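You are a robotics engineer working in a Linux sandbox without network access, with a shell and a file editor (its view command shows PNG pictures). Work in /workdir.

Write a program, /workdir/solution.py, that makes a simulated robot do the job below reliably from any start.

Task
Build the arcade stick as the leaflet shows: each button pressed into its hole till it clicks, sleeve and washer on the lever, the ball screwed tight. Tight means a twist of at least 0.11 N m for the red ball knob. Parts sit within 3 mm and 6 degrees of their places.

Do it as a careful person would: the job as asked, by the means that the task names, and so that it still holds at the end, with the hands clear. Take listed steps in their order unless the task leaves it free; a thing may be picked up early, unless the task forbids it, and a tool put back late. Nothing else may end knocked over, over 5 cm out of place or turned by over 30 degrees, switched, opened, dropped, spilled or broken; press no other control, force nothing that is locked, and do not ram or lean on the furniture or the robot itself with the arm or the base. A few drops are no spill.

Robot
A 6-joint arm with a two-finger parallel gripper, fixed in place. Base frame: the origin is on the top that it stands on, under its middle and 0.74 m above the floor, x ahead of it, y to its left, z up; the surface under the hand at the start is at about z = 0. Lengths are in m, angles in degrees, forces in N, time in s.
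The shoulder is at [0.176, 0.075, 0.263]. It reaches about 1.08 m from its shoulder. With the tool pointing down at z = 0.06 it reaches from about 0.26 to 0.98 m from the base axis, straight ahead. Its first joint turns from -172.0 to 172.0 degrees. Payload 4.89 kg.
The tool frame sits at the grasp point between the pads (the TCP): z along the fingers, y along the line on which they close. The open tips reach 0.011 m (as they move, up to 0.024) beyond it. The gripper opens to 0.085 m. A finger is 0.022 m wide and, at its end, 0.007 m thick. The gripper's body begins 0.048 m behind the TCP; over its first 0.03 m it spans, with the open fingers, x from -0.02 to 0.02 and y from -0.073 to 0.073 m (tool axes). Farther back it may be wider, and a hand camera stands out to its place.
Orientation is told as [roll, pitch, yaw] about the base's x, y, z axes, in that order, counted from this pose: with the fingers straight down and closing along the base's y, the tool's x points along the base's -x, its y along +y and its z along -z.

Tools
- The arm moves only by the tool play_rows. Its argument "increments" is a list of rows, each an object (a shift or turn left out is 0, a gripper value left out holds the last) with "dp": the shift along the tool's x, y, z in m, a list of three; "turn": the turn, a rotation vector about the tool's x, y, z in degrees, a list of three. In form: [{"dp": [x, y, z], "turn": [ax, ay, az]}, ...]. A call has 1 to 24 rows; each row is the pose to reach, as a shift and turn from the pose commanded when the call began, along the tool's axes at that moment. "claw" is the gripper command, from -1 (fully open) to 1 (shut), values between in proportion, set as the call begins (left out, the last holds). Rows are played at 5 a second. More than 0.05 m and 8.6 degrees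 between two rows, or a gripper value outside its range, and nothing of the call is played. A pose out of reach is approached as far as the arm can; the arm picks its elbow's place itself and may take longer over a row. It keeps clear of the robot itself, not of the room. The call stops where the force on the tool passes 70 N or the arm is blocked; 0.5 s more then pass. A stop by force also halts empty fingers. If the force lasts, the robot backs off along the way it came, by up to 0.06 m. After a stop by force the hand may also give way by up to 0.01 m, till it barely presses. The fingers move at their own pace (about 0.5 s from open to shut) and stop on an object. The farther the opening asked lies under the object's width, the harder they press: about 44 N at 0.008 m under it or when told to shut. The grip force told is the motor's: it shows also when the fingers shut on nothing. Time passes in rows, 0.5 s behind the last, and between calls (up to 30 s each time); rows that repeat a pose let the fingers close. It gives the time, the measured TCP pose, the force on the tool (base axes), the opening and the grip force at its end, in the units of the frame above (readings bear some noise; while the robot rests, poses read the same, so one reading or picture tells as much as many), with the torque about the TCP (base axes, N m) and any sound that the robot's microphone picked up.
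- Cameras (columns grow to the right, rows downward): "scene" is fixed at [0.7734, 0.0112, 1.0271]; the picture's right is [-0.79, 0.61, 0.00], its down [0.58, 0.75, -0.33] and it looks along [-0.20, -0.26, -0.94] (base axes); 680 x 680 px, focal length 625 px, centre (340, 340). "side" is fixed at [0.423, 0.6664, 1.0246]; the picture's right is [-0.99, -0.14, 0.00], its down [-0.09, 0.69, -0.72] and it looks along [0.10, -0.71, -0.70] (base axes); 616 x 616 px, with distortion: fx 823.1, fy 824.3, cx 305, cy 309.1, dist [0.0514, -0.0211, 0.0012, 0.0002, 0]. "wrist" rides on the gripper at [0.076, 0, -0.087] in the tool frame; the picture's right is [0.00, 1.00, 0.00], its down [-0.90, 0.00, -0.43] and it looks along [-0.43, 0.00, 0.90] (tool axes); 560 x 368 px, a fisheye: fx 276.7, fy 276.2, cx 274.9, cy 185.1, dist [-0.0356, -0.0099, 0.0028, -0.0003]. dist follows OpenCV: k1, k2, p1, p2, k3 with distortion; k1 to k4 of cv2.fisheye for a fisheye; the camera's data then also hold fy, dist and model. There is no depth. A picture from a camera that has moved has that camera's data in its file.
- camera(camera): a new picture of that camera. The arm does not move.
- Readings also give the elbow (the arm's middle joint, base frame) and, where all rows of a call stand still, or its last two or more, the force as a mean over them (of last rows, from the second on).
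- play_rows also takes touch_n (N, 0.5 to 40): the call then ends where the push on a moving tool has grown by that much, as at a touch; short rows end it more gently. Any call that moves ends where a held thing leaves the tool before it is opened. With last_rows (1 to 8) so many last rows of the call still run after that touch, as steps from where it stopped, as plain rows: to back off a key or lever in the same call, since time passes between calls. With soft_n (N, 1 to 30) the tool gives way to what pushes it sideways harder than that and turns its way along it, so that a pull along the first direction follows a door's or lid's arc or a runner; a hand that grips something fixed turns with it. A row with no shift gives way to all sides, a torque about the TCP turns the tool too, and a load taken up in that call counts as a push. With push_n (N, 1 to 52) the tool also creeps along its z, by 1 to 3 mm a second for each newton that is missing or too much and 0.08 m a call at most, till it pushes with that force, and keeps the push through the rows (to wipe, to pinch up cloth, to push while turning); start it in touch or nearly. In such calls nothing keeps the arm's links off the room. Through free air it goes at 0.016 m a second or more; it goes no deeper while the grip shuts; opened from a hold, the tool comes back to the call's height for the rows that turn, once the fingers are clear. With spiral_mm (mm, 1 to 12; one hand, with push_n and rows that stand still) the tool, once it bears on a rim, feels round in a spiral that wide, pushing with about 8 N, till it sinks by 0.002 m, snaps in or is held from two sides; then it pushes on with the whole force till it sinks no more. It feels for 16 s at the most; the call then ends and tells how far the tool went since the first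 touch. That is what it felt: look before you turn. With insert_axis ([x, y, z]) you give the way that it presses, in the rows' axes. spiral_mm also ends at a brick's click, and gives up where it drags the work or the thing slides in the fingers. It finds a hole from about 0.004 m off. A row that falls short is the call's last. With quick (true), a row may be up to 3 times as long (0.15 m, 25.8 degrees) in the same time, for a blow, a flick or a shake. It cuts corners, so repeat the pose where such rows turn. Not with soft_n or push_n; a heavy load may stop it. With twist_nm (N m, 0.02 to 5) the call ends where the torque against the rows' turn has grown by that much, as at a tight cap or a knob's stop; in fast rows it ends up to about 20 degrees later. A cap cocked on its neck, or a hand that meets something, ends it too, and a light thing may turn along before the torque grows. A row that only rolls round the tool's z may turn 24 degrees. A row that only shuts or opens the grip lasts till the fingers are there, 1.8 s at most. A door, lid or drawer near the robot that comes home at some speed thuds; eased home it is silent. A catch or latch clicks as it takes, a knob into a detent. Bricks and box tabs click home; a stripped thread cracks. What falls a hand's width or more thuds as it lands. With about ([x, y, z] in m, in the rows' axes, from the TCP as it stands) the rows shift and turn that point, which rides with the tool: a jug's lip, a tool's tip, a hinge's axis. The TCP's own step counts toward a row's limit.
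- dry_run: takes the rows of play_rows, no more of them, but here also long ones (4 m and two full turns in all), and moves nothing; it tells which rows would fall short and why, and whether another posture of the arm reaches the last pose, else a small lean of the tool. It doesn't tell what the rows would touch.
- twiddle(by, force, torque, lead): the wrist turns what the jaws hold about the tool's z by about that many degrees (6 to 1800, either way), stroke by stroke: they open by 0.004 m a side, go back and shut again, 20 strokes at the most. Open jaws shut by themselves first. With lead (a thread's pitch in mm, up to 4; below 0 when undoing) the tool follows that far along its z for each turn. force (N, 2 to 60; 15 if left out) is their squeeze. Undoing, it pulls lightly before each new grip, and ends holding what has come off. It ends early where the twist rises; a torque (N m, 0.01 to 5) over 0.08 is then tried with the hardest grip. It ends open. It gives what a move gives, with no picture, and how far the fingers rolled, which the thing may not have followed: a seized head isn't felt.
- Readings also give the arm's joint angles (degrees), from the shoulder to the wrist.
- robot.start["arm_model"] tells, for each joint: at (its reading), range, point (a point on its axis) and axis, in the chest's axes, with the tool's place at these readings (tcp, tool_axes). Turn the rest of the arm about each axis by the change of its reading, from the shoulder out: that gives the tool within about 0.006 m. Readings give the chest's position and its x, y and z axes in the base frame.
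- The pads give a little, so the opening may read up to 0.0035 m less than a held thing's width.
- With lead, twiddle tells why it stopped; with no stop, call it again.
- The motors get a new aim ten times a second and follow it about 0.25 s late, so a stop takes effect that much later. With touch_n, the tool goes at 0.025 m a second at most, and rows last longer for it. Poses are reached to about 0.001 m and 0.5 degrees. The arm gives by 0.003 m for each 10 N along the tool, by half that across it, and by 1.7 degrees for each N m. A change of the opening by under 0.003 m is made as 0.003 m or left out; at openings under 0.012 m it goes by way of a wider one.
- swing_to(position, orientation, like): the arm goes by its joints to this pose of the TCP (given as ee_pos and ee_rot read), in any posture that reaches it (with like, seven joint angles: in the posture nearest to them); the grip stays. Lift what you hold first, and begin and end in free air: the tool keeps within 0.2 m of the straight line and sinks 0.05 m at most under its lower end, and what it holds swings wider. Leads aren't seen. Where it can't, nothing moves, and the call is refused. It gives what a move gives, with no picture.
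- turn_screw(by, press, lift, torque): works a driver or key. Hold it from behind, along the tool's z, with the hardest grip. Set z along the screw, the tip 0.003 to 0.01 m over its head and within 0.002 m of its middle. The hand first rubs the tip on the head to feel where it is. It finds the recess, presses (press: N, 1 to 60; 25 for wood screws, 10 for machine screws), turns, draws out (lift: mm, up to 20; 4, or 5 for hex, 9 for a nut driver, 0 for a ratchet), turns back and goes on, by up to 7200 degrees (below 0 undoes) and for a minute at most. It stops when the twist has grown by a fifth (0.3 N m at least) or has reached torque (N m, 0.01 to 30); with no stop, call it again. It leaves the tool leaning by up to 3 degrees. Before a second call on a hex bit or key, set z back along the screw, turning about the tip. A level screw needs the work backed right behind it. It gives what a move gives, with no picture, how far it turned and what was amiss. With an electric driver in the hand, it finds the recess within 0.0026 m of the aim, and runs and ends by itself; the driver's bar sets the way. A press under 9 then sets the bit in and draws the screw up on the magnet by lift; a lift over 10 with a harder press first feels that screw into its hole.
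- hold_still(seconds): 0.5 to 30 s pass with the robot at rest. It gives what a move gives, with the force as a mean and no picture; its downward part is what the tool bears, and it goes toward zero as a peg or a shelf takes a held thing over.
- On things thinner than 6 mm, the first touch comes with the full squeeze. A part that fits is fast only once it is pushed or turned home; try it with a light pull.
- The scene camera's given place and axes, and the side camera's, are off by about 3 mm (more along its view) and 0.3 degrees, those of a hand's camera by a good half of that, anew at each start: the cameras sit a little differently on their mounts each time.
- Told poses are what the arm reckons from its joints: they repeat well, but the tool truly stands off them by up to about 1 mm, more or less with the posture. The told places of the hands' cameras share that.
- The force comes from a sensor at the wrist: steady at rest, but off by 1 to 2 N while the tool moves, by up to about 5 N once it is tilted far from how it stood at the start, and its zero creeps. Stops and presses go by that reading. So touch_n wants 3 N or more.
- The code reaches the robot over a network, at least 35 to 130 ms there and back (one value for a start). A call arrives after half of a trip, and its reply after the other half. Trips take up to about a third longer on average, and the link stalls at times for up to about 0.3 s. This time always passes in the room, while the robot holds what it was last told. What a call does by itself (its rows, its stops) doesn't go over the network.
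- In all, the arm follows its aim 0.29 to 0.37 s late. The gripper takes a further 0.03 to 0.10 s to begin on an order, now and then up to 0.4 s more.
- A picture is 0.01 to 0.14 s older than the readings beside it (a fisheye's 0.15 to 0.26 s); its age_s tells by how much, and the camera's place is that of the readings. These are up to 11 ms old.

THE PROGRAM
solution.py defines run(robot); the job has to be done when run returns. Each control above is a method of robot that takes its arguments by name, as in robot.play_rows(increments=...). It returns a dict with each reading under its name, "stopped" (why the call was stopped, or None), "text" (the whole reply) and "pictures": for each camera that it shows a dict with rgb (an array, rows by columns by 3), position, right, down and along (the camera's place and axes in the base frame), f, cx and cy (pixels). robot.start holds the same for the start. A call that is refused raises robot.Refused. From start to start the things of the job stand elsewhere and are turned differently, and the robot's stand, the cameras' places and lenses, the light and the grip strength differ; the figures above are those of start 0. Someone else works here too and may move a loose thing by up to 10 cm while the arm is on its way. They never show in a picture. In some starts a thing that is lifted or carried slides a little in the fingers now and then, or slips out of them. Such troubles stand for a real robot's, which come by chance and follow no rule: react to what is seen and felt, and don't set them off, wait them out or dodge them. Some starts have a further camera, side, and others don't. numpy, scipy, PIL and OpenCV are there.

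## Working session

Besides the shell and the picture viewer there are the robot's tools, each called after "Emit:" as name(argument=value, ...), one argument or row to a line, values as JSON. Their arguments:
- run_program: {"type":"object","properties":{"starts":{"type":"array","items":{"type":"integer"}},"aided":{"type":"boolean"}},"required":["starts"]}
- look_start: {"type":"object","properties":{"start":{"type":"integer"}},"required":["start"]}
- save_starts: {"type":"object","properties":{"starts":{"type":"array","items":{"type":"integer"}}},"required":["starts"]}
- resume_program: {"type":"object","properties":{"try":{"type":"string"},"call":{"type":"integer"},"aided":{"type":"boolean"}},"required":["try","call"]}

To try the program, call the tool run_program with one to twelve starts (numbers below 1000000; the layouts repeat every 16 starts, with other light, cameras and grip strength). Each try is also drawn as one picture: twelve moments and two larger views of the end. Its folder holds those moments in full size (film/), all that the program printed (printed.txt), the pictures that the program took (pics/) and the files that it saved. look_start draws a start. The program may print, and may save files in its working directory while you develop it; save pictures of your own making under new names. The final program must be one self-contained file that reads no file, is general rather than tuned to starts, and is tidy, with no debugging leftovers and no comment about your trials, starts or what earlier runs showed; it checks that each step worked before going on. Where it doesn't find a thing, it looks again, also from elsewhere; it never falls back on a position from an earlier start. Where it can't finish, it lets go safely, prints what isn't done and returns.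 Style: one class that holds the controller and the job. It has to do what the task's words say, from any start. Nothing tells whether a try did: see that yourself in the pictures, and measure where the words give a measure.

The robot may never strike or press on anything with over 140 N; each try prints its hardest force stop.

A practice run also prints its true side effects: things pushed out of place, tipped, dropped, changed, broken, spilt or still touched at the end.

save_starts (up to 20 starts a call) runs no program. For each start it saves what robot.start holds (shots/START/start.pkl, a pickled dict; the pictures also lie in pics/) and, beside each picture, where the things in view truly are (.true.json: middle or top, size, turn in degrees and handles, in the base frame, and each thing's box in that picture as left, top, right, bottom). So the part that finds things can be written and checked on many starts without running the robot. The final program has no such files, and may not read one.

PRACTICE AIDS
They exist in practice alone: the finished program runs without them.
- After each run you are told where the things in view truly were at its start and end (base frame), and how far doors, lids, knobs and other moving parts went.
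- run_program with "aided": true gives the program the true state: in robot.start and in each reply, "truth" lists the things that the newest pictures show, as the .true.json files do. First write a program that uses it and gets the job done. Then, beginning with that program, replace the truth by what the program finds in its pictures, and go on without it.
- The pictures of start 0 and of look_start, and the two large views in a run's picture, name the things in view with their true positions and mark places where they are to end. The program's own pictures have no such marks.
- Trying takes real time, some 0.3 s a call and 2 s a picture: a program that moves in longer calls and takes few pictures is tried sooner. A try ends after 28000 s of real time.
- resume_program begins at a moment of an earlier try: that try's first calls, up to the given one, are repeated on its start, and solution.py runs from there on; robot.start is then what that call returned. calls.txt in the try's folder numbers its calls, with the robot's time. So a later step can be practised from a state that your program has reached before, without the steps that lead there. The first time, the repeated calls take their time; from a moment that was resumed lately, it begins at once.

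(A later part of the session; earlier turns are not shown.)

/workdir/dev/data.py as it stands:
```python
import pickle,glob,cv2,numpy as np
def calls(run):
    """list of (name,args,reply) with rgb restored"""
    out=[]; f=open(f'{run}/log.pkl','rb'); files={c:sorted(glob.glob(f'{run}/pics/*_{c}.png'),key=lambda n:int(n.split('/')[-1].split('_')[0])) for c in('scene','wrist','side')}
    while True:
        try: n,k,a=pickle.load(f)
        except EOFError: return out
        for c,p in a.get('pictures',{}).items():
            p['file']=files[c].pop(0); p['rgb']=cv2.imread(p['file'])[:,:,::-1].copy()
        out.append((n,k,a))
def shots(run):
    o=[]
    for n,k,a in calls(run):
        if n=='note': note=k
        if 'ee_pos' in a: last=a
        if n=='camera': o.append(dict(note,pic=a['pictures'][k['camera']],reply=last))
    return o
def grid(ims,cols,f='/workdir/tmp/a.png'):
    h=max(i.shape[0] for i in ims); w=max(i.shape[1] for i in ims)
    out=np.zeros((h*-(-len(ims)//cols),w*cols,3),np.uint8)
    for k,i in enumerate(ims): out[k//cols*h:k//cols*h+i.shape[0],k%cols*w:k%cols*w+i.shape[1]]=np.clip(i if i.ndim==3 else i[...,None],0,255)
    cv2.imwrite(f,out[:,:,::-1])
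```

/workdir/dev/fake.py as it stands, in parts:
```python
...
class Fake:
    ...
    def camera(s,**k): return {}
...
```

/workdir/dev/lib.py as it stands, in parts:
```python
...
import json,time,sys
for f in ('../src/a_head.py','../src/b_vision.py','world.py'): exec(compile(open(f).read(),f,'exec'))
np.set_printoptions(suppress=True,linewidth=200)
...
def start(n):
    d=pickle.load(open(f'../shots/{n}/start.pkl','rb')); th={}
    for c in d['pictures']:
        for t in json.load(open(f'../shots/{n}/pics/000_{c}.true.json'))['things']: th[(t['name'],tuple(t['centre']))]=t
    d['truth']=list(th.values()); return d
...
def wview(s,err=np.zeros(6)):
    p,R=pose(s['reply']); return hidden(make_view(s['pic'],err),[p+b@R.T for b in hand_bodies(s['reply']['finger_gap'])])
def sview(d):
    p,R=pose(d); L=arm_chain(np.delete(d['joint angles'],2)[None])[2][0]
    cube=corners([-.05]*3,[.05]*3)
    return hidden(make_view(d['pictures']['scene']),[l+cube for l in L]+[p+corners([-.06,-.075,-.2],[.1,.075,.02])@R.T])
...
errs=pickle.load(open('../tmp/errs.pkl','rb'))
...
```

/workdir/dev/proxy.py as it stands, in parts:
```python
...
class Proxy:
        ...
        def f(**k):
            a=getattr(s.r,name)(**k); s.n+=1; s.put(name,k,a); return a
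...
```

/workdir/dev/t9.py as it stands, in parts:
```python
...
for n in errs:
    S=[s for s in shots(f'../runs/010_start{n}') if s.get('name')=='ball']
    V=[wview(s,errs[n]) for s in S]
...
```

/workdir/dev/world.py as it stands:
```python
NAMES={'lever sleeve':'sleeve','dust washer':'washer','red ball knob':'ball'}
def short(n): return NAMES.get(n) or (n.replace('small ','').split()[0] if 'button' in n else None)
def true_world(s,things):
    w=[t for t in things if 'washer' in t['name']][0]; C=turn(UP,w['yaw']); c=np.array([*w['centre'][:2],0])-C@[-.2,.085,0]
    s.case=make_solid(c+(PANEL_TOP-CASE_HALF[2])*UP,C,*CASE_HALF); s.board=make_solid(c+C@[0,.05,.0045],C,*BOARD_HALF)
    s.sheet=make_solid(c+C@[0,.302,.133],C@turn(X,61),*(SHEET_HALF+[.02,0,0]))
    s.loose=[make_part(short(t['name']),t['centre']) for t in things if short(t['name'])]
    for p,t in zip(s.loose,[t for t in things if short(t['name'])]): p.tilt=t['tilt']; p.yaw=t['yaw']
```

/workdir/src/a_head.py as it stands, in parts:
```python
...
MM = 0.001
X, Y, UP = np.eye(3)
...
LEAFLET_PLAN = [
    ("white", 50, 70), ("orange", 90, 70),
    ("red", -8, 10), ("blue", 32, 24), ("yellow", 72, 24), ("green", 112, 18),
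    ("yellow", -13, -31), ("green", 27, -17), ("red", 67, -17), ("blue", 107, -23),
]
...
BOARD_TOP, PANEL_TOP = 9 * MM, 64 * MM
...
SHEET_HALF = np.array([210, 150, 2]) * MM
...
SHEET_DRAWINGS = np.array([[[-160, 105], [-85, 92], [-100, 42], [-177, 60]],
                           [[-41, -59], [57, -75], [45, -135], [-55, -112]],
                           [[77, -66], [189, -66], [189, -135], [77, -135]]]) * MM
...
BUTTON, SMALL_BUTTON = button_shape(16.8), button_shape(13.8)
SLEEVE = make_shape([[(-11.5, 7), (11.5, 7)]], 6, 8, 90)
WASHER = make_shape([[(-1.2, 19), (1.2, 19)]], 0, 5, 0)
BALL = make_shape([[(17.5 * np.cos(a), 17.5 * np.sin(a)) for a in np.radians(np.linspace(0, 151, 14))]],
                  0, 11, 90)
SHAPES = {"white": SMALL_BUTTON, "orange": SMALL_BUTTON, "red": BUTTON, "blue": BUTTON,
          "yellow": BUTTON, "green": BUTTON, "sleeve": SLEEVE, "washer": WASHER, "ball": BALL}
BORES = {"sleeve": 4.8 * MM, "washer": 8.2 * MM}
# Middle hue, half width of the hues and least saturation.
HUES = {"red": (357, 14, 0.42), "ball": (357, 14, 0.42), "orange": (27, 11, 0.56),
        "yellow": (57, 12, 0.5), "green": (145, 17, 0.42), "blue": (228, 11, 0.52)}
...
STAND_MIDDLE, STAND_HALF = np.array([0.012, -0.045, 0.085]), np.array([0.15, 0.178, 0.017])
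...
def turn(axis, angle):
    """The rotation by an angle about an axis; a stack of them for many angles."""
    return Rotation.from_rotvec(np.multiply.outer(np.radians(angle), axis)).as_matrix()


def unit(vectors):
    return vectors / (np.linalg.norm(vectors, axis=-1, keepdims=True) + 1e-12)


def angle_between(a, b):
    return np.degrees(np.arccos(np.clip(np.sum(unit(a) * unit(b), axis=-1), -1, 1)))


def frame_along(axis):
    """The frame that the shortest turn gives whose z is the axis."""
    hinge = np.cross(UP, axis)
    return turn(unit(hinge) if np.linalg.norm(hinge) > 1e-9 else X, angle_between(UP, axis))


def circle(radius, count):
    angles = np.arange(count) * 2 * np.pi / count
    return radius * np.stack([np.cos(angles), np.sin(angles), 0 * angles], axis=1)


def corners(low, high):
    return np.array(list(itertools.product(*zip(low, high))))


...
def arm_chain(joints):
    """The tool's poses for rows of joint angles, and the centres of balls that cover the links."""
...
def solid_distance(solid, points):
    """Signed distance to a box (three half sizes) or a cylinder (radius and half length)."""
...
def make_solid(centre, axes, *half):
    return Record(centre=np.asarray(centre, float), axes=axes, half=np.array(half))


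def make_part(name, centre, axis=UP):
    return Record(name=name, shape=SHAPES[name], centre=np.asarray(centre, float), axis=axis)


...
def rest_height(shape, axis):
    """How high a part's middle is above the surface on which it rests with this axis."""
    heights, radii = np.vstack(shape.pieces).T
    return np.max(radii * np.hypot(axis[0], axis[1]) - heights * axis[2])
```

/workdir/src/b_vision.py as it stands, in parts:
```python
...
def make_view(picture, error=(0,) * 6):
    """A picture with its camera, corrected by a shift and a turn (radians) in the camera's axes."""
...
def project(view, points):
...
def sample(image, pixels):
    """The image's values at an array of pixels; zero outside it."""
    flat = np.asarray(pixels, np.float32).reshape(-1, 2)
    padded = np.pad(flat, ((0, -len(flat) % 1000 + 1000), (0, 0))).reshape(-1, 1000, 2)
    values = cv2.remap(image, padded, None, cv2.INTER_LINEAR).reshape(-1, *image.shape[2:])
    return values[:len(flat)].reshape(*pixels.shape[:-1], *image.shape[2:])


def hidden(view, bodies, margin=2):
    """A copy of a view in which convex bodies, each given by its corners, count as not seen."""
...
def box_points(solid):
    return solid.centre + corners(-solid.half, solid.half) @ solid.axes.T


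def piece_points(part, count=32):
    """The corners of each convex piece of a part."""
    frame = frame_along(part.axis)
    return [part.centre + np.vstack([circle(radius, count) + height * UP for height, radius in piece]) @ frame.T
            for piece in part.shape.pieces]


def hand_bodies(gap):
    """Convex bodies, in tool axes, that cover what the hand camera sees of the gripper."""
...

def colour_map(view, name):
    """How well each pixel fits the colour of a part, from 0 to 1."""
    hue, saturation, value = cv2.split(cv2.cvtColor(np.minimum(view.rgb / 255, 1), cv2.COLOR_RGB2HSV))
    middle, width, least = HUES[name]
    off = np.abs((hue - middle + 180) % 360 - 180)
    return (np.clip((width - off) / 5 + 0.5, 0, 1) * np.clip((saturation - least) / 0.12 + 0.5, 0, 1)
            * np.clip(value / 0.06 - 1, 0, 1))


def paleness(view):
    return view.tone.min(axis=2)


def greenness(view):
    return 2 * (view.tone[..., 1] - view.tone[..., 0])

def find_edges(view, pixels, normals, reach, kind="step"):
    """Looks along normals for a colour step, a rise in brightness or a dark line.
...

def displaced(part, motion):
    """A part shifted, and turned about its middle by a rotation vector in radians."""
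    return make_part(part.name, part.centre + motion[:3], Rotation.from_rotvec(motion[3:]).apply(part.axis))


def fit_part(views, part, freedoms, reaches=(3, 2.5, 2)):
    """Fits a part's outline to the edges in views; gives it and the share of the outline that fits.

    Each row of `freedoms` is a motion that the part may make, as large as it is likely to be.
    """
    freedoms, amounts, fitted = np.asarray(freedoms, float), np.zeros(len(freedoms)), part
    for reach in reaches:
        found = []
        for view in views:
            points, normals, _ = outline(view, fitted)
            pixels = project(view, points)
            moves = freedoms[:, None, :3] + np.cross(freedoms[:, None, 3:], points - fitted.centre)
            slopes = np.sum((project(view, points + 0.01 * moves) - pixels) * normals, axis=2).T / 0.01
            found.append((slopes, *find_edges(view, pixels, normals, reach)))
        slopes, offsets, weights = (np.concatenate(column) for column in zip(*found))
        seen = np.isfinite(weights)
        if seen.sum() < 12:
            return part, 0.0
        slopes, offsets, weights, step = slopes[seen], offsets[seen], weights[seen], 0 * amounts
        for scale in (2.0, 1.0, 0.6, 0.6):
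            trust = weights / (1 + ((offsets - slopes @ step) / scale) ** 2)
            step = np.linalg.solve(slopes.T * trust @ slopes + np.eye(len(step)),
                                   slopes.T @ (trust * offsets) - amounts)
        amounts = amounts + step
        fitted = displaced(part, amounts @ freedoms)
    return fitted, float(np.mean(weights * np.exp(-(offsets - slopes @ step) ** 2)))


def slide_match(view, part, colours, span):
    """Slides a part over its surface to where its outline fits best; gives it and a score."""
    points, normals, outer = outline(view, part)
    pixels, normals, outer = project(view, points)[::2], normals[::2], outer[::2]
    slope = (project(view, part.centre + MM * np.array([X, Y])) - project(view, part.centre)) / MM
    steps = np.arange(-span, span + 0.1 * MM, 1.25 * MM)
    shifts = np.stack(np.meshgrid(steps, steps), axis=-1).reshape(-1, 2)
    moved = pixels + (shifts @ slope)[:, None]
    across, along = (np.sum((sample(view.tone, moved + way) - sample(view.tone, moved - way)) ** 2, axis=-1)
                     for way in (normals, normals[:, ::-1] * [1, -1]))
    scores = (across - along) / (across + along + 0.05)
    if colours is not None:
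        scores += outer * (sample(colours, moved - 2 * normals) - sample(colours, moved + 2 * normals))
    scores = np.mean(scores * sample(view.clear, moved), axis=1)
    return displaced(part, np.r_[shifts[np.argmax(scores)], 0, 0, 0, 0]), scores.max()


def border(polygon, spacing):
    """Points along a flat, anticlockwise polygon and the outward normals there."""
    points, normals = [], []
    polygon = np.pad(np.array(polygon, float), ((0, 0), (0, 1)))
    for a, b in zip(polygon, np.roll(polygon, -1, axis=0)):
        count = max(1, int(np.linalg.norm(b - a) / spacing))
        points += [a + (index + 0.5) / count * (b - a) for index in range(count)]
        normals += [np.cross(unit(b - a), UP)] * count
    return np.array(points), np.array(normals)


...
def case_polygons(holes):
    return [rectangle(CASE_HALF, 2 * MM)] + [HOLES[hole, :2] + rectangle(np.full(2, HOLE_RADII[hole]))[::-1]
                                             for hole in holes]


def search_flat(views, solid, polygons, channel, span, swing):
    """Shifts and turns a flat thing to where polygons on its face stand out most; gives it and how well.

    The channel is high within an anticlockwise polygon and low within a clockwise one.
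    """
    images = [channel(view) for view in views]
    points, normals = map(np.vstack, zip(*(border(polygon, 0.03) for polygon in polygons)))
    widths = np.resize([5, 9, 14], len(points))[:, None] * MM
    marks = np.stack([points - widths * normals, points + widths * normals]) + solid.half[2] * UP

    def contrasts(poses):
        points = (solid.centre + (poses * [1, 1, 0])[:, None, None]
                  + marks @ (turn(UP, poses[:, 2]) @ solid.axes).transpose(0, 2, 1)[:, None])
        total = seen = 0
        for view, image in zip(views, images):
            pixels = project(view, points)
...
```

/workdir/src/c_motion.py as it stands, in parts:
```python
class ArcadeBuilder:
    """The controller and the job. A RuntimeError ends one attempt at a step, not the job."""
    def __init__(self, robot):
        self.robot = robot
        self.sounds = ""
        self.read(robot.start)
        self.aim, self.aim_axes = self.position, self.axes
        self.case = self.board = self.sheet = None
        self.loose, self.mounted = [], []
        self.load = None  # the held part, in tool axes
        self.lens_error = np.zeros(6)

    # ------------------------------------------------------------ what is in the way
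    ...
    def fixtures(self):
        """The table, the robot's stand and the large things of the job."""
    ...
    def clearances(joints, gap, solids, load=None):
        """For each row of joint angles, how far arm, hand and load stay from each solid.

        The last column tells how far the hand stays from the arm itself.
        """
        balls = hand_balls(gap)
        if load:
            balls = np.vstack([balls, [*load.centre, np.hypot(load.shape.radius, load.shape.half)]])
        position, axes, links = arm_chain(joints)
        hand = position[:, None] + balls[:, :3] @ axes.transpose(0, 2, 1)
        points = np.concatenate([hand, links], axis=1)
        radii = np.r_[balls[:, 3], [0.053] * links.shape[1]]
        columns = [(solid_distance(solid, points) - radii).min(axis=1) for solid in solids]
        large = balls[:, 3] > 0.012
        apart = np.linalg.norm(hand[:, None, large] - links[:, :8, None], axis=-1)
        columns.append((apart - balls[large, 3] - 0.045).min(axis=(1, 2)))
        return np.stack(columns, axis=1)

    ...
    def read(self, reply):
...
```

View /workdir/tmp/a.png

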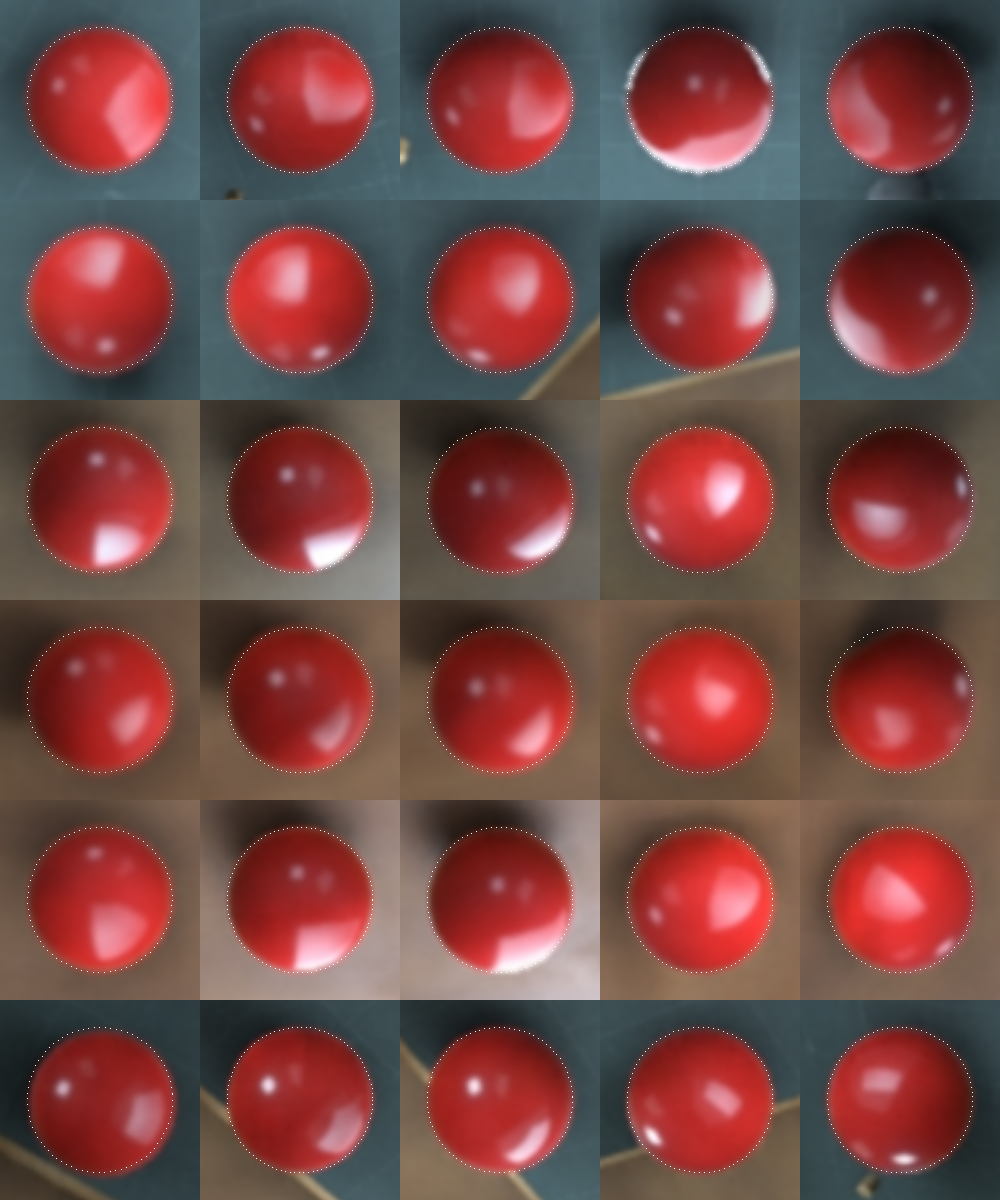

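```bash
cd /workdir && python3 - <<'E'
b=open('src/b_vision.py').read()
b=b.replace("np.resize([5, 9, 14], len(points))","np.resize([2, 14, 4, 9], len(points))")
i=b.index('def colour_map'); j=b.index('def paleness')
b=b[:i]+'''def colour_map(view, name):
    """How well each pixel fits the colour of a part, from 0 to 1."""
    hue, saturation, value = cv2.split(cv2.cvtColor(np.minimum(view.rgb / 255, 1), cv2.COLOR_RGB2HSV))
    if name in HUES:
        middle, width, least = HUES[name]
        off = np.abs((hue - middle + 180) % 360 - 180)
        return (np.clip((width - off) / 5 + 0.5, 0, 1) * np.clip((saturation - least) / 0.12 + 0.5, 0, 1)
                * np.clip(value / 0.06 - 1, 0, 1))
    tone = view.tone[..., 1] if name == "washer" else paleness(view)
    lighter = tone - cv2.medianBlur((tone * 45).astype(np.uint8), 121) / np.float32(45)
    grey = np.clip((view.tone[..., 2] - view.tone[..., 0]) / 0.06 + 1, 0, 1) * (saturation < 0.42)
    return grey * np.clip((-lighter if name == "washer" else lighter) / 0.2 - 0.5, 0, 1)


'''+b[j:]
b=b.replace('''def border(polygon''','''def resting_poses(shape):
    """The axes with which a part may be found."""
    tilts = {WASHER.half: [], BALL.half: [], SLEEVE.half: [55, 90]}.get(shape.half, [50, shape.lying, 140])
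    return [UP] + [yaw @ turn(X, tilt) @ UP for tilt in tilts for yaw in turn(UP, np.arange(0, 360, 15))]


def ball_axis(views, ball):
    """The axis that best explains dents in a ball's outline by its flat, and how clearly it does."""
    normals, dents, weights = [], [], []
    for view in views:
        sight = view.origin - ball.centre
        lean = BALL.radius / np.linalg.norm(sight)
        ways = (circle(np.sqrt(1 - lean ** 2), 120) + lean * UP) @ frame_along(sight).T
        pixels = project(view, ball.centre + (BALL.radius - MM) * ways)
        outward = project(view, ball.centre + BALL.radius * ways) - pixels
        scale = np.linalg.norm(outward, axis=1)
        offsets, trust = find_edges(view, pixels, unit(outward), np.round(3 * scale.mean()))
        dent, trust, basis = 1 - offsets / scale, np.nan_to_num(trust), circle(1, 120) + UP
        for _ in range(5):
            even = trust / (1 + (dent / 0.3) ** 2)
            dent = dent - basis @ np.linalg.solve(basis.T * even @ basis + np.eye(3), basis.T @ (even * dent))
        normals, dents, weights = normals + [ways], dents + [dent], weights + [trust]
    axes = np.array([yaw @ turn(X, tilt) @ UP for tilt in range(30, 180, 6)
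                     for yaw in turn(UP, np.arange(0, 360, 6))])
    flat = rest_height(BALL, UP)
    expected = (BALL.radius - flat / np.maximum(-axes @ np.vstack(normals).T, flat / BALL.radius)) / MM
    dents = np.concatenate(dents)
    gains = (np.minimum(dents ** 2, 1) - np.minimum((dents - expected) ** 2, 1)) @ np.concatenate(weights)
    return axes[np.argmax(gains)], gains.max()


def border(polygon''')
open('src/b_vision.py','w').write(b)
E
cat > src/d_see.py <<'E'

    # ------------------------------------------------------------ seeing

    def hand_view(self):
        view = make_view(self.robot.camera(camera="wrist")["pictures"]["wrist"], self.lens_error)
        return hidden(view, [self.position + body @ self.axes.T for body in hand_bodies(self.gap)])

    def scene_view(self):
        view = make_view(self.robot.camera(camera="scene")["pictures"]["scene"])
        view.origin += self.scene_error
        hand = self.position + corners([-0.06, -0.075, -0.2], [0.1, 0.075, 0.02]) @ self.axes.T
        links = [corners(link - 0.05, link + 0.05) for link in arm_chain(self.joints[None])[2][0]]
        return hidden(view, links + [hand])

    def take_stock(self, views):
        """Brings the list of loose parts up to date wherever the views show the table well."""
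        grid = np.stack(np.meshgrid(np.arange(-0.6, 0.6, CELL), np.arange(-0.5, 0.36, CELL), [0]), axis=-1)
        cells = self.board.centre * [1, 1, 0] + grid[:, :, 0] @ self.board.axes.T
        cells[..., 2] = self.floor(cells)
        on_panel, points = cells[..., 2] > BOARD_TOP, cells + 15 * MM * UP
        looks = []
        for view in views:
            known = [box_points(self.sheet)] + [np.vstack(piece_points(part)[-2:]) for part in self.mounted]
            view = hidden(view, known)
            pixels, sights = project(view, points), view.origin - points
            clear = np.where(on_panel, sample(view.clear, pixels),
                             sample(hidden(view, [box_points(self.case)]).clear, pixels))
            sharpness = view.focal[0] * MM / np.linalg.norm(sights, axis=-1)
            looks.append((view, pixels, clear * (sharpness * unit(sights)[..., 2]) ** 2))
        coverage = sum(weight for _, _, weight in looks)
        coverage[solid_distance(self.fixtures()[1], cells + STAND_MIDDLE[2] * UP) < -0.01] = 0
        seen = ndimage.uniform_filter((coverage > 0.1).astype(float), 9) > 0.6

        def is_seen(part):
            return seen.flat[np.argmin(np.linalg.norm(cells[..., :2] - part.centre[:2], axis=-1))]

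        self.loose = [part for part in self.loose if not is_seen(part)]
        for name in SHAPES:
            missing = sum(KIN.get(other, other) == name for other in self.missing)
            if not missing:
                continue
            radius = SHAPES[name].radius / CELL
            colours = sum(weight * sample(colour_map(view, name), pixels)
                          for view, pixels, weight in looks) / np.maximum(coverage, 0.05)
            scores = (ndimage.gaussian_filter(colours, 0.6 * radius)
                      - 1.3 * ndimage.gaussian_filter(colours, 2 * radius))
            peaks = seen & (scores > FAINTEST.get(name, 0.15)) & (scores == ndimage.maximum_filter(scores, 11))
            found = [make_part(name, cell + SHAPES[name].half * UP, score=score)
                     for cell, score in zip(cells[peaks], scores[peaks])]
            found = [part for part in found if all(apart(part, other) > 0.024 for other in self.loose)]
            self.loose += sorted(found, key=lambda part: -part.score)[:missing + 1]

    def recognise(self, views, name, near):
        """The pose in which a part fits two views best near a place, with the share that fits."""
        shape, colours = SHAPES[name], colour_map(views[0], name)
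        floors = set(self.floor(near + circle(8 * MM, 6)))
        guesses = [make_part(name, [*near[:2], floor + rest_height(shape, axis)], axis)
                   for axis in resting_poses(shape) for floor in floors]
        if shape is WASHER:
            guesses.append(make_part(name, [*near[:2], PEG_SEAT + shape.half]))
        guesses = sorted((slide_match(views[0], guess, colours, 13 * MM) for guess in guesses),
                         key=lambda part: -part.score)
        fits = [fit_part(views, guess, np.diag([3 * MM] * 3 + [0.1 * (shape is not BALL)] * 3), (4, 3, 2))
                for guess in guesses[:4] + [guess for guess in guesses[4:] if guess.axis[2] > 0.99]]
        return max(fits, key=lambda part: part.score + 0.04 * is_upright(part))
E
python3 - <<'E'
a=open('/workdir/src/a_head.py').read()
a=a.replace('''def make_part(name, centre, axis=UP):
    return Record(name=name, shape=SHAPES[name], centre=np.asarray(centre, float), axis=axis)
''','''def make_part(name, centre, axis=UP, score=0.0):
    return Record(name=name, shape=SHAPES[name], centre=np.asarray(centre, float), axis=axis, score=score)


def is_upright(part):
    return angle_between(part.axis, UP) < 10


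def apart(part, other):
    return np.linalg.norm((part.centre - other.centre)[:2])
''')
a=a.replace('''SHAPES = {"white": SMALL_BUTTON, "orange": SMALL_BUTTON, "red": BUTTON, "blue": BUTTON,
          "yellow": BUTTON, "green": BUTTON, "sleeve": SLEEVE, "washer": WASHER, "ball": BALL}
''','''SHAPES = {"red": BUTTON, "blue": BUTTON, "yellow": BUTTON, "green": BUTTON, "orange": SMALL_BUTTON,
          "white": SMALL_BUTTON, "sleeve": SLEEVE, "washer": WASHER, "ball": BALL}
KIN = {"ball": "red"}  # from afar, the ball looks like a red button
FAINTEST = {"sleeve": 0.06}
CELL = 2.5 * MM
''')
a=a.replace("PEGS = ","PEG_SEAT = 17 * MM\nPEGS = ")
open('/workdir/src/a_head.py','w').write(a)
b=open('/workdir/src/b_vision.py').read()
b=b.replace('''def displaced(part, motion):''','''def displaced(part, motion, score=0.0):''')
b=b.replace('''    return make_part(part.name, part.centre + motion[:3], Rotation.from_rotvec(motion[3:]).apply(part.axis))''','''    axis = Rotation.from_rotvec(motion[3:]).apply(part.axis)
    return make_part(part.name, part.centre + motion[:3], axis, score)''')
b=b.replace('''edges in views; gives it and the share of the outline that fits.''','''edges in views; its score is the share of the outline that fits.''')
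b=b.replace("            return part, 0.0\n","            return displaced(part, np.zeros(6))\n")
b=b.replace('''        fitted = displaced(part, amounts @ freedoms)
    return fitted, float(np.mean(weights * np.exp(-(offsets - slopes @ step) ** 2)))''','''        fitted = displaced(part, amounts @ freedoms, np.mean(weights * np.exp(-(offsets - slopes @ step) ** 2)))
    return fitted''')
b=b.replace("where its outline fits best; gives it and a score.","where its outline fits best.")
b=b.replace("0, 0, 0, 0]), scores.max()","0, 0, 0, 0], scores.max())")
b=b.replace('''    if colours is not None:
        scores += outer''','''    scores += outer''')
open('/workdir/src/b_vision.py','w').write(b)
c=open('/workdir/src/c_motion.py').read()
c=c.replace('''        self.lens_error = np.zeros(6)
''','''        self.missing = [name for name, _, _ in LEAFLET_PLAN] + ["sleeve", "washer", "ball"]
        self.lens_error, self.scene_error = np.zeros(6), np.zeros(3)
''')
c=c.replace("apart = np.linalg.norm(hand","spans = np.linalg.norm(hand").replace("(apart - balls","(spans - balls")
open('/workdir/src/c_motion.py','w').write(c)
E
cd dev && cat >> lib.py <<'E'
exec(compile(open('../src/c_motion.py').read()+open('../src/d_see.py').read(),'cd','exec'))
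def builder(n):
    d=start(n); s=ArcadeBuilder(Record(start=d)); w=Record(); true_world(w,d['truth']); s.case,s.board=w.case,w.board; v=sview(d)
    c,q=search_flat([v],w.case,case_polygons(range(10)),paleness,.03,0); v.origin+=w.case.centre-c.centre
    l=make_solid([*(s.case.centre+s.case.axes@[0,.306,0])[:2],.132],s.case.axes@turn(X,61),*SHEET_HALF)
    s.sheet,ql=search_flat([v],l,SHEET_DRAWINGS,paleness,.05,9)
    return s,w,v
def report(s,w):
    o=[]; used=set()
    for p in w.loose:
        m=[q for q in s.loose if q.name==KIN.get(p.name,p.name) and apart(p,q)<.016]
        if m: used.add(id(m[0])); o.append('%s%.0f/%.2f'%(p.name[:2],apart(p,m[0])*1e3,m[0].score)) if (p.name in('sleeve','white','washer') or m[0].score<.25 or apart(p,m[0])>.007) else 0
        else: o.append('MISS-'+p.name)
    return ' '.join(o+['FALSE-%s%.2f%s'%(q.name,q.score,((q.centre-s.case.centre)@s.case.axes)[:2].round(2)) for q in s.loose if id(q) not in used])
E
cat > t10.py <<'E'
from lib import *
for n in errs:
    s,w,v=builder(n); S=shots(f'../runs/010_start{n}'); V=[wview(x,errs[n]) for x in S[:8]]; t=time.time()
    s.take_stock(V+[v]); print(n,report(s,w),'%.1f'%(time.time()-t))
for n in range(1,32):
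    s,w,v=builder(n); s.take_stock([v]); print(n,report(s,w))
E
python3 t10.py
```

```text
2 sl3/0.34 MISS-washer wh2/0.55 FALSE-white0.46[-0.13  0.07] FALSE-sleeve0.40[-0.19  0.28] FALSE-washer0.34[0.06 0.11] FALSE-washer0.30[-0.19  0.17] 1.3
4 sl2/0.43 MISS-washer wh6/0.55 FALSE-white0.42[0.2  0.38] FALSE-sleeve0.43[0.21 0.29] FALSE-washer0.34[-0.17 -0.  ] FALSE-washer0.33[0.3  0.15] 1.2
7 sl7/0.51 MISS-washer wh2/0.57 FALSE-white0.46[-0.12  0.07] FALSE-sleeve0.86[ 0.45 -0.32] FALSE-washer0.33[0.24 0.09] FALSE-washer0.30[-0.19  0.07] 1.2
8 sl2/0.41 MISS-washer wh2/0.61 FALSE-white0.45[-0.13  0.07] FALSE-sleeve0.40[-0.21  0.29] FALSE-washer0.35[-0.27 -0.02] FALSE-washer0.31[-0.19  0.07] 1.1
9 MISS-sleeve wa9/0.32 MISS-yellow wh4/0.58 FALSE-white0.44[-0.12  0.08] FALSE-sleeve0.41[0.22 0.36] FALSE-sleeve0.40[0.22 0.32] FALSE-washer0.31[0.24 0.14] 1.2
15 sl3/0.33 MISS-washer wh6/0.63 FALSE-white0.46[-0.2   0.34] FALSE-sleeve0.42[-0.21  0.29] FALSE-washer0.43[0.3 0.1] FALSE-washer0.35[-0.26  0.03] 1.2
1 MISS-sleeve MISS-washer wh5/0.63 FALSE-white0.43[0.6  0.15] FALSE-sleeve0.48[ 0.42 -0.11] FALSE-sleeve0.39[-0.14 -0.09] FALSE-washer0.48[ 0.42 -0.38] FALSE-washer0.45[0.14 0.14]
2 MISS-sleeve MISS-washer wh1/0.58 FALSE-white0.43[-0.03 -0.08] FALSE-sleeve0.41[-0.14 -0.09] FALSE-sleeve0.34[-0.04  0.08] FALSE-washer0.45[-0.19  0.17] FALSE-washer0.43[-0.19  0.07]
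3 MISS-sleeve MISS-washer MISS-green MISS-white MISS-ball FALSE-white0.44[-0.04 -0.08] FALSE-white0.44[ 0.13 -0.01] FALSE-sleeve0.45[0.21 0.03] FALSE-sleeve0.44[0.09 0.08] FALSE-washer0.40[-0.28  0.16] FALSE-washer0.39[-0.18  0.06]
4 sl4/0.36 MISS-washer ye9/0.46 bl8/0.59 wh9/0.62 FALSE-blue0.34[-0.01 -0.03] FALSE-white0.44[0.02 0.08] FALSE-sleeve0.42[-0.14 -0.09] FALSE-washer0.46[-0.17 -0.02] FALSE-washer0.42[ 0.19 -0.01]
5 sl4/0.53 MISS-washer MISS-blue wh4/0.62 FALSE-white0.42[0.01 0.08] FALSE-sleeve0.43[-0.14 -0.09] FALSE-washer0.46[-0.19  0.07] FALSE-washer0.44[-0.3  -0.08]
6 sl3/0.39 MISS-washer wh5/0.63 FALSE-white0.46[0.02 0.08] FALSE-sleeve0.38[-0.13 -0.09] FALSE-washer0.51[-0.18  0.07] FALSE-washer0.44[-0.29 -0.08]
7 sl7/0.58 MISS-washer wh7/0.63 FALSE-white0.43[-0.03 -0.08] FALSE-sleeve0.87[ 0.45 -0.32] FALSE-washer0.51[-0.18  0.07] FALSE-washer0.45[0.25 0.09]
8 sl2/0.39 MISS-washer wh6/0.62 FALSE-white0.41[0.02 0.07] FALSE-sleeve0.39[-0.14 -0.09] FALSE-washer0.51[-0.19  0.07] FALSE-washer0.50[-0.18 -0.02]
9 MISS-sleeve MISS-washer MISS-yellow wh7/0.64 FALSE-white0.39[0.02 0.07] FALSE-sleeve0.42[-0.46  0.06] FALSE-sleeve0.42[-0.14 -0.09] FALSE-washer0.44[-0.46  0.  ] FALSE-washer0.43[-0.11  0.13]
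10 sl4/0.47 MISS-washer re7/0.64 ye8/0.58 wh7/0.64 FALSE-white0.49[0.02 0.08] FALSE-sleeve0.41[-0.13 -0.09] FALSE-washer0.49[-0.17 -0.02] FALSE-washer0.49[0.23 0.1 ]
11 MISS-sleeve MISS-washer wh6/0.59 FALSE-white0.43[-0.03 -0.08] FALSE-sleeve0.42[-0.13 -0.09] FALSE-sleeve0.32[ 0.1 -0. ] FALSE-washer0.42[-0.19  0.06] FALSE-washer0.34[-0.18 -0.02]
12 sl2/0.41 MISS-washer wh4/0.59 FALSE-white0.45[-0.04 -0.08] FALSE-sleeve0.41[-0.14 -0.09] FALSE-washer0.46[-0.19  0.07] FALSE-washer0.44[-0.25  0.18]
13 sl4/0.45 wa8/0.39 MISS-red MISS-blue wh6/0.63 FALSE-white0.52[-0.03 -0.08] FALSE-sleeve0.41[-0.14 -0.08] FALSE-washer0.40[0.18 0.06]
14 sl3/0.39 MISS-washer MISS-green wh8/0.60 MISS-ball FALSE-white0.43[-0.    0.08] FALSE-sleeve0.39[-0.13 -0.09] FALSE-washer0.45[-0.19  0.06] FALSE-washer0.42[-0.3   0.14]
15 sl6/0.35 MISS-washer gr7/0.61 wh8/0.64 FALSE-white0.42[0.01 0.07] FALSE-sleeve0.40[-0.13 -0.09] FALSE-washer0.51[0.3 0.1] FALSE-washer0.47[-0.18  0.06]
16 sl4/0.33 MISS-washer MISS-blue wh8/0.62 FALSE-white0.44[0.02 0.08] FALSE-sleeve0.43[-0.14 -0.09] FALSE-washer0.40[-0.17 -0.03] FALSE-washer0.37[-0.06  0.12]
17 sl4/0.40 MISS-washer MISS-red MISS-blue wh4/0.63 FALSE-white0.43[0.02 0.08] FALSE-sleeve0.43[-0.14 -0.09] FALSE-washer0.36[0.13 0.18] FALSE-washer0.33[-0.25  0.03]
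18 sl1/0.41 MISS-washer MISS-red gr7/0.53 bl11/0.35 wh7/0.62 FALSE-white0.42[0.02 0.08] FALSE-sleeve0.42[-0.14 -0.09] FALSE-washer0.48[-0.18  0.06] FALSE-washer0.40[-0.19  0.16]
19 sl6/0.54 MISS-washer ye7/0.52 wh7/0.63 MISS-ball FALSE-white0.45[-0.03 -0.08] FALSE-sleeve0.41[-0.14 -0.09] FALSE-washer0.47[-0.18  0.06] FALSE-washer0.28[-0.07 -0.08]
20 sl2/0.36 MISS-washer wh3/0.64 FALSE-white0.40[-0.03 -0.08] FALSE-sleeve0.37[-0.14 -0.09] FALSE-washer0.51[-0.18 -0.02] FALSE-washer0.44[0.19 0.17]
21 sl5/0.39 MISS-washer MISS-red MISS-yellow ye8/0.26 MISS-blue wh1/0.59 FALSE-white0.53[ 0.48 -0.38] FALSE-sleeve0.40[ 0.46 -0.43] FALSE-washer0.48[-0.18  0.08] FALSE-washer0.42[-0.29 -0.08]
22 sl2/0.43 MISS-washer wh3/0.62 FALSE-white0.43[-0.03 -0.08] FALSE-sleeve0.43[-0.14 -0.09] FALSE-washer0.49[-0.29 -0.08] FALSE-washer0.44[-0.19  0.07]
23 sl10/0.60 MISS-washer wh5/0.62 or8/0.55 FALSE-white0.40[0.02 0.08] FALSE-sleeve0.42[-0.13 -0.09] FALSE-washer0.46[-0.18  0.06] FALSE-washer0.39[0.24 0.09]
24 MISS-sleeve MISS-washer MISS-green ye12/0.43 MISS-blue MISS-white MISS-ball FALSE-white0.48[-0.13 -0.05] FALSE-white0.39[0.02 0.07] FALSE-sleeve0.45[-0.14 -0.09] FALSE-sleeve0.39[0.05 0.04] FALSE-washer0.50[-0.46 -0.38] FALSE-washer0.46[-0.18  0.07]
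25 sl5/0.39 MISS-washer wh7/0.64 FALSE-white0.42[-0.03 -0.08] FALSE-sleeve0.38[-0.13 -0.09] FALSE-washer0.52[-0.18  0.07] FALSE-washer0.47[-0.09  0.13]
26 MISS-sleeve MISS-washer wh4/0.62 FALSE-white0.46[-0.03 -0.08] FALSE-sleeve0.42[-0.14 -0.09] FALSE-sleeve0.39[-0.04  0.08] FALSE-washer0.46[-0.18 -0.01] FALSE-washer0.45[0.23 0.1 ]
27 sl5/0.37 MISS-washer MISS-red MISS-green MISS-blue wh8/0.60 FALSE-white0.40[0.03 0.08] FALSE-sleeve0.43[-0.14 -0.09] FALSE-washer0.45[0.18 0.07] FALSE-washer0.36[-0.19  0.06]
28 sl5/0.48 MISS-washer MISS-green MISS-yellow wh7/0.57 MISS-ball FALSE-white0.44[0.01 0.08] FALSE-sleeve0.42[0.08 0.04] FALSE-washer0.47[-0.14  0.17] FALSE-washer0.46[-0.19  0.07]
29 sl6/0.52 MISS-washer re10/0.63 wh8/0.62 FALSE-white0.44[0.02 0.08] FALSE-sleeve0.43[-0.14 -0.09] FALSE-washer0.46[-0.17 -0.02] FALSE-washer0.44[0.1  0.17]
30 sl4/0.35 MISS-washer wh3/0.59 FALSE-white0.40[0.01 0.07] FALSE-sleeve0.42[-0.14 -0.09] FALSE-washer0.43[-0.19  0.07] FALSE-washer0.36[0.23 0.14]
31 sl3/0.41 MISS-washer MISS-green MISS-yellow wh7/0.64 or7/0.55 MISS-ball FALSE-white0.44[0.02 0.08] FALSE-sleeve0.39[-0.14 -0.09] FALSE-washer0.47[-0.06  0.18] FALSE-washer0.44[-0.19  0.07]
```

```bash
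cd /workdir/dev && sed -i 's/^        self.loose = \[part for part in self.loose if not is_seen(part)\]/&  # DBG/' ../src/d_see.py && sed -i 's/  # DBG//' ../src/d_see.py && cat > t11.py <<'E'
from lib import *
ims=[]
for n in map(int,sys.argv[1:]):
    s,w,v=builder(n); S=shots(f'../runs/010_start{n}'); V=[wview(x,errs[n]) for x in S[:8]]; L={}
    def tr(f,e,a):
        if e=='return' and f.f_code.co_name=='take_stock': L.update(f.f_locals)
    sys.setprofile(tr); s.take_stock(V+[v]); sys.setprofile(None)
    cov=np.maximum(L['coverage'],.05)
    ims.append((sum(w[...,None]*sample(v.rgb,p) for v,p,w in L['looks'])/cov[...,None]*(.5+.5*L['seen'][...,None]))[::-1])
    for name in ('sleeve','washer'): ims.append((255*sum(w*sample(colour_map(v,name),p) for v,p,w in L['looks'])/cov)[::-1])
grid(ims,3)
E
python3 t11.py 7 9 15
```

```text
(no output)
```

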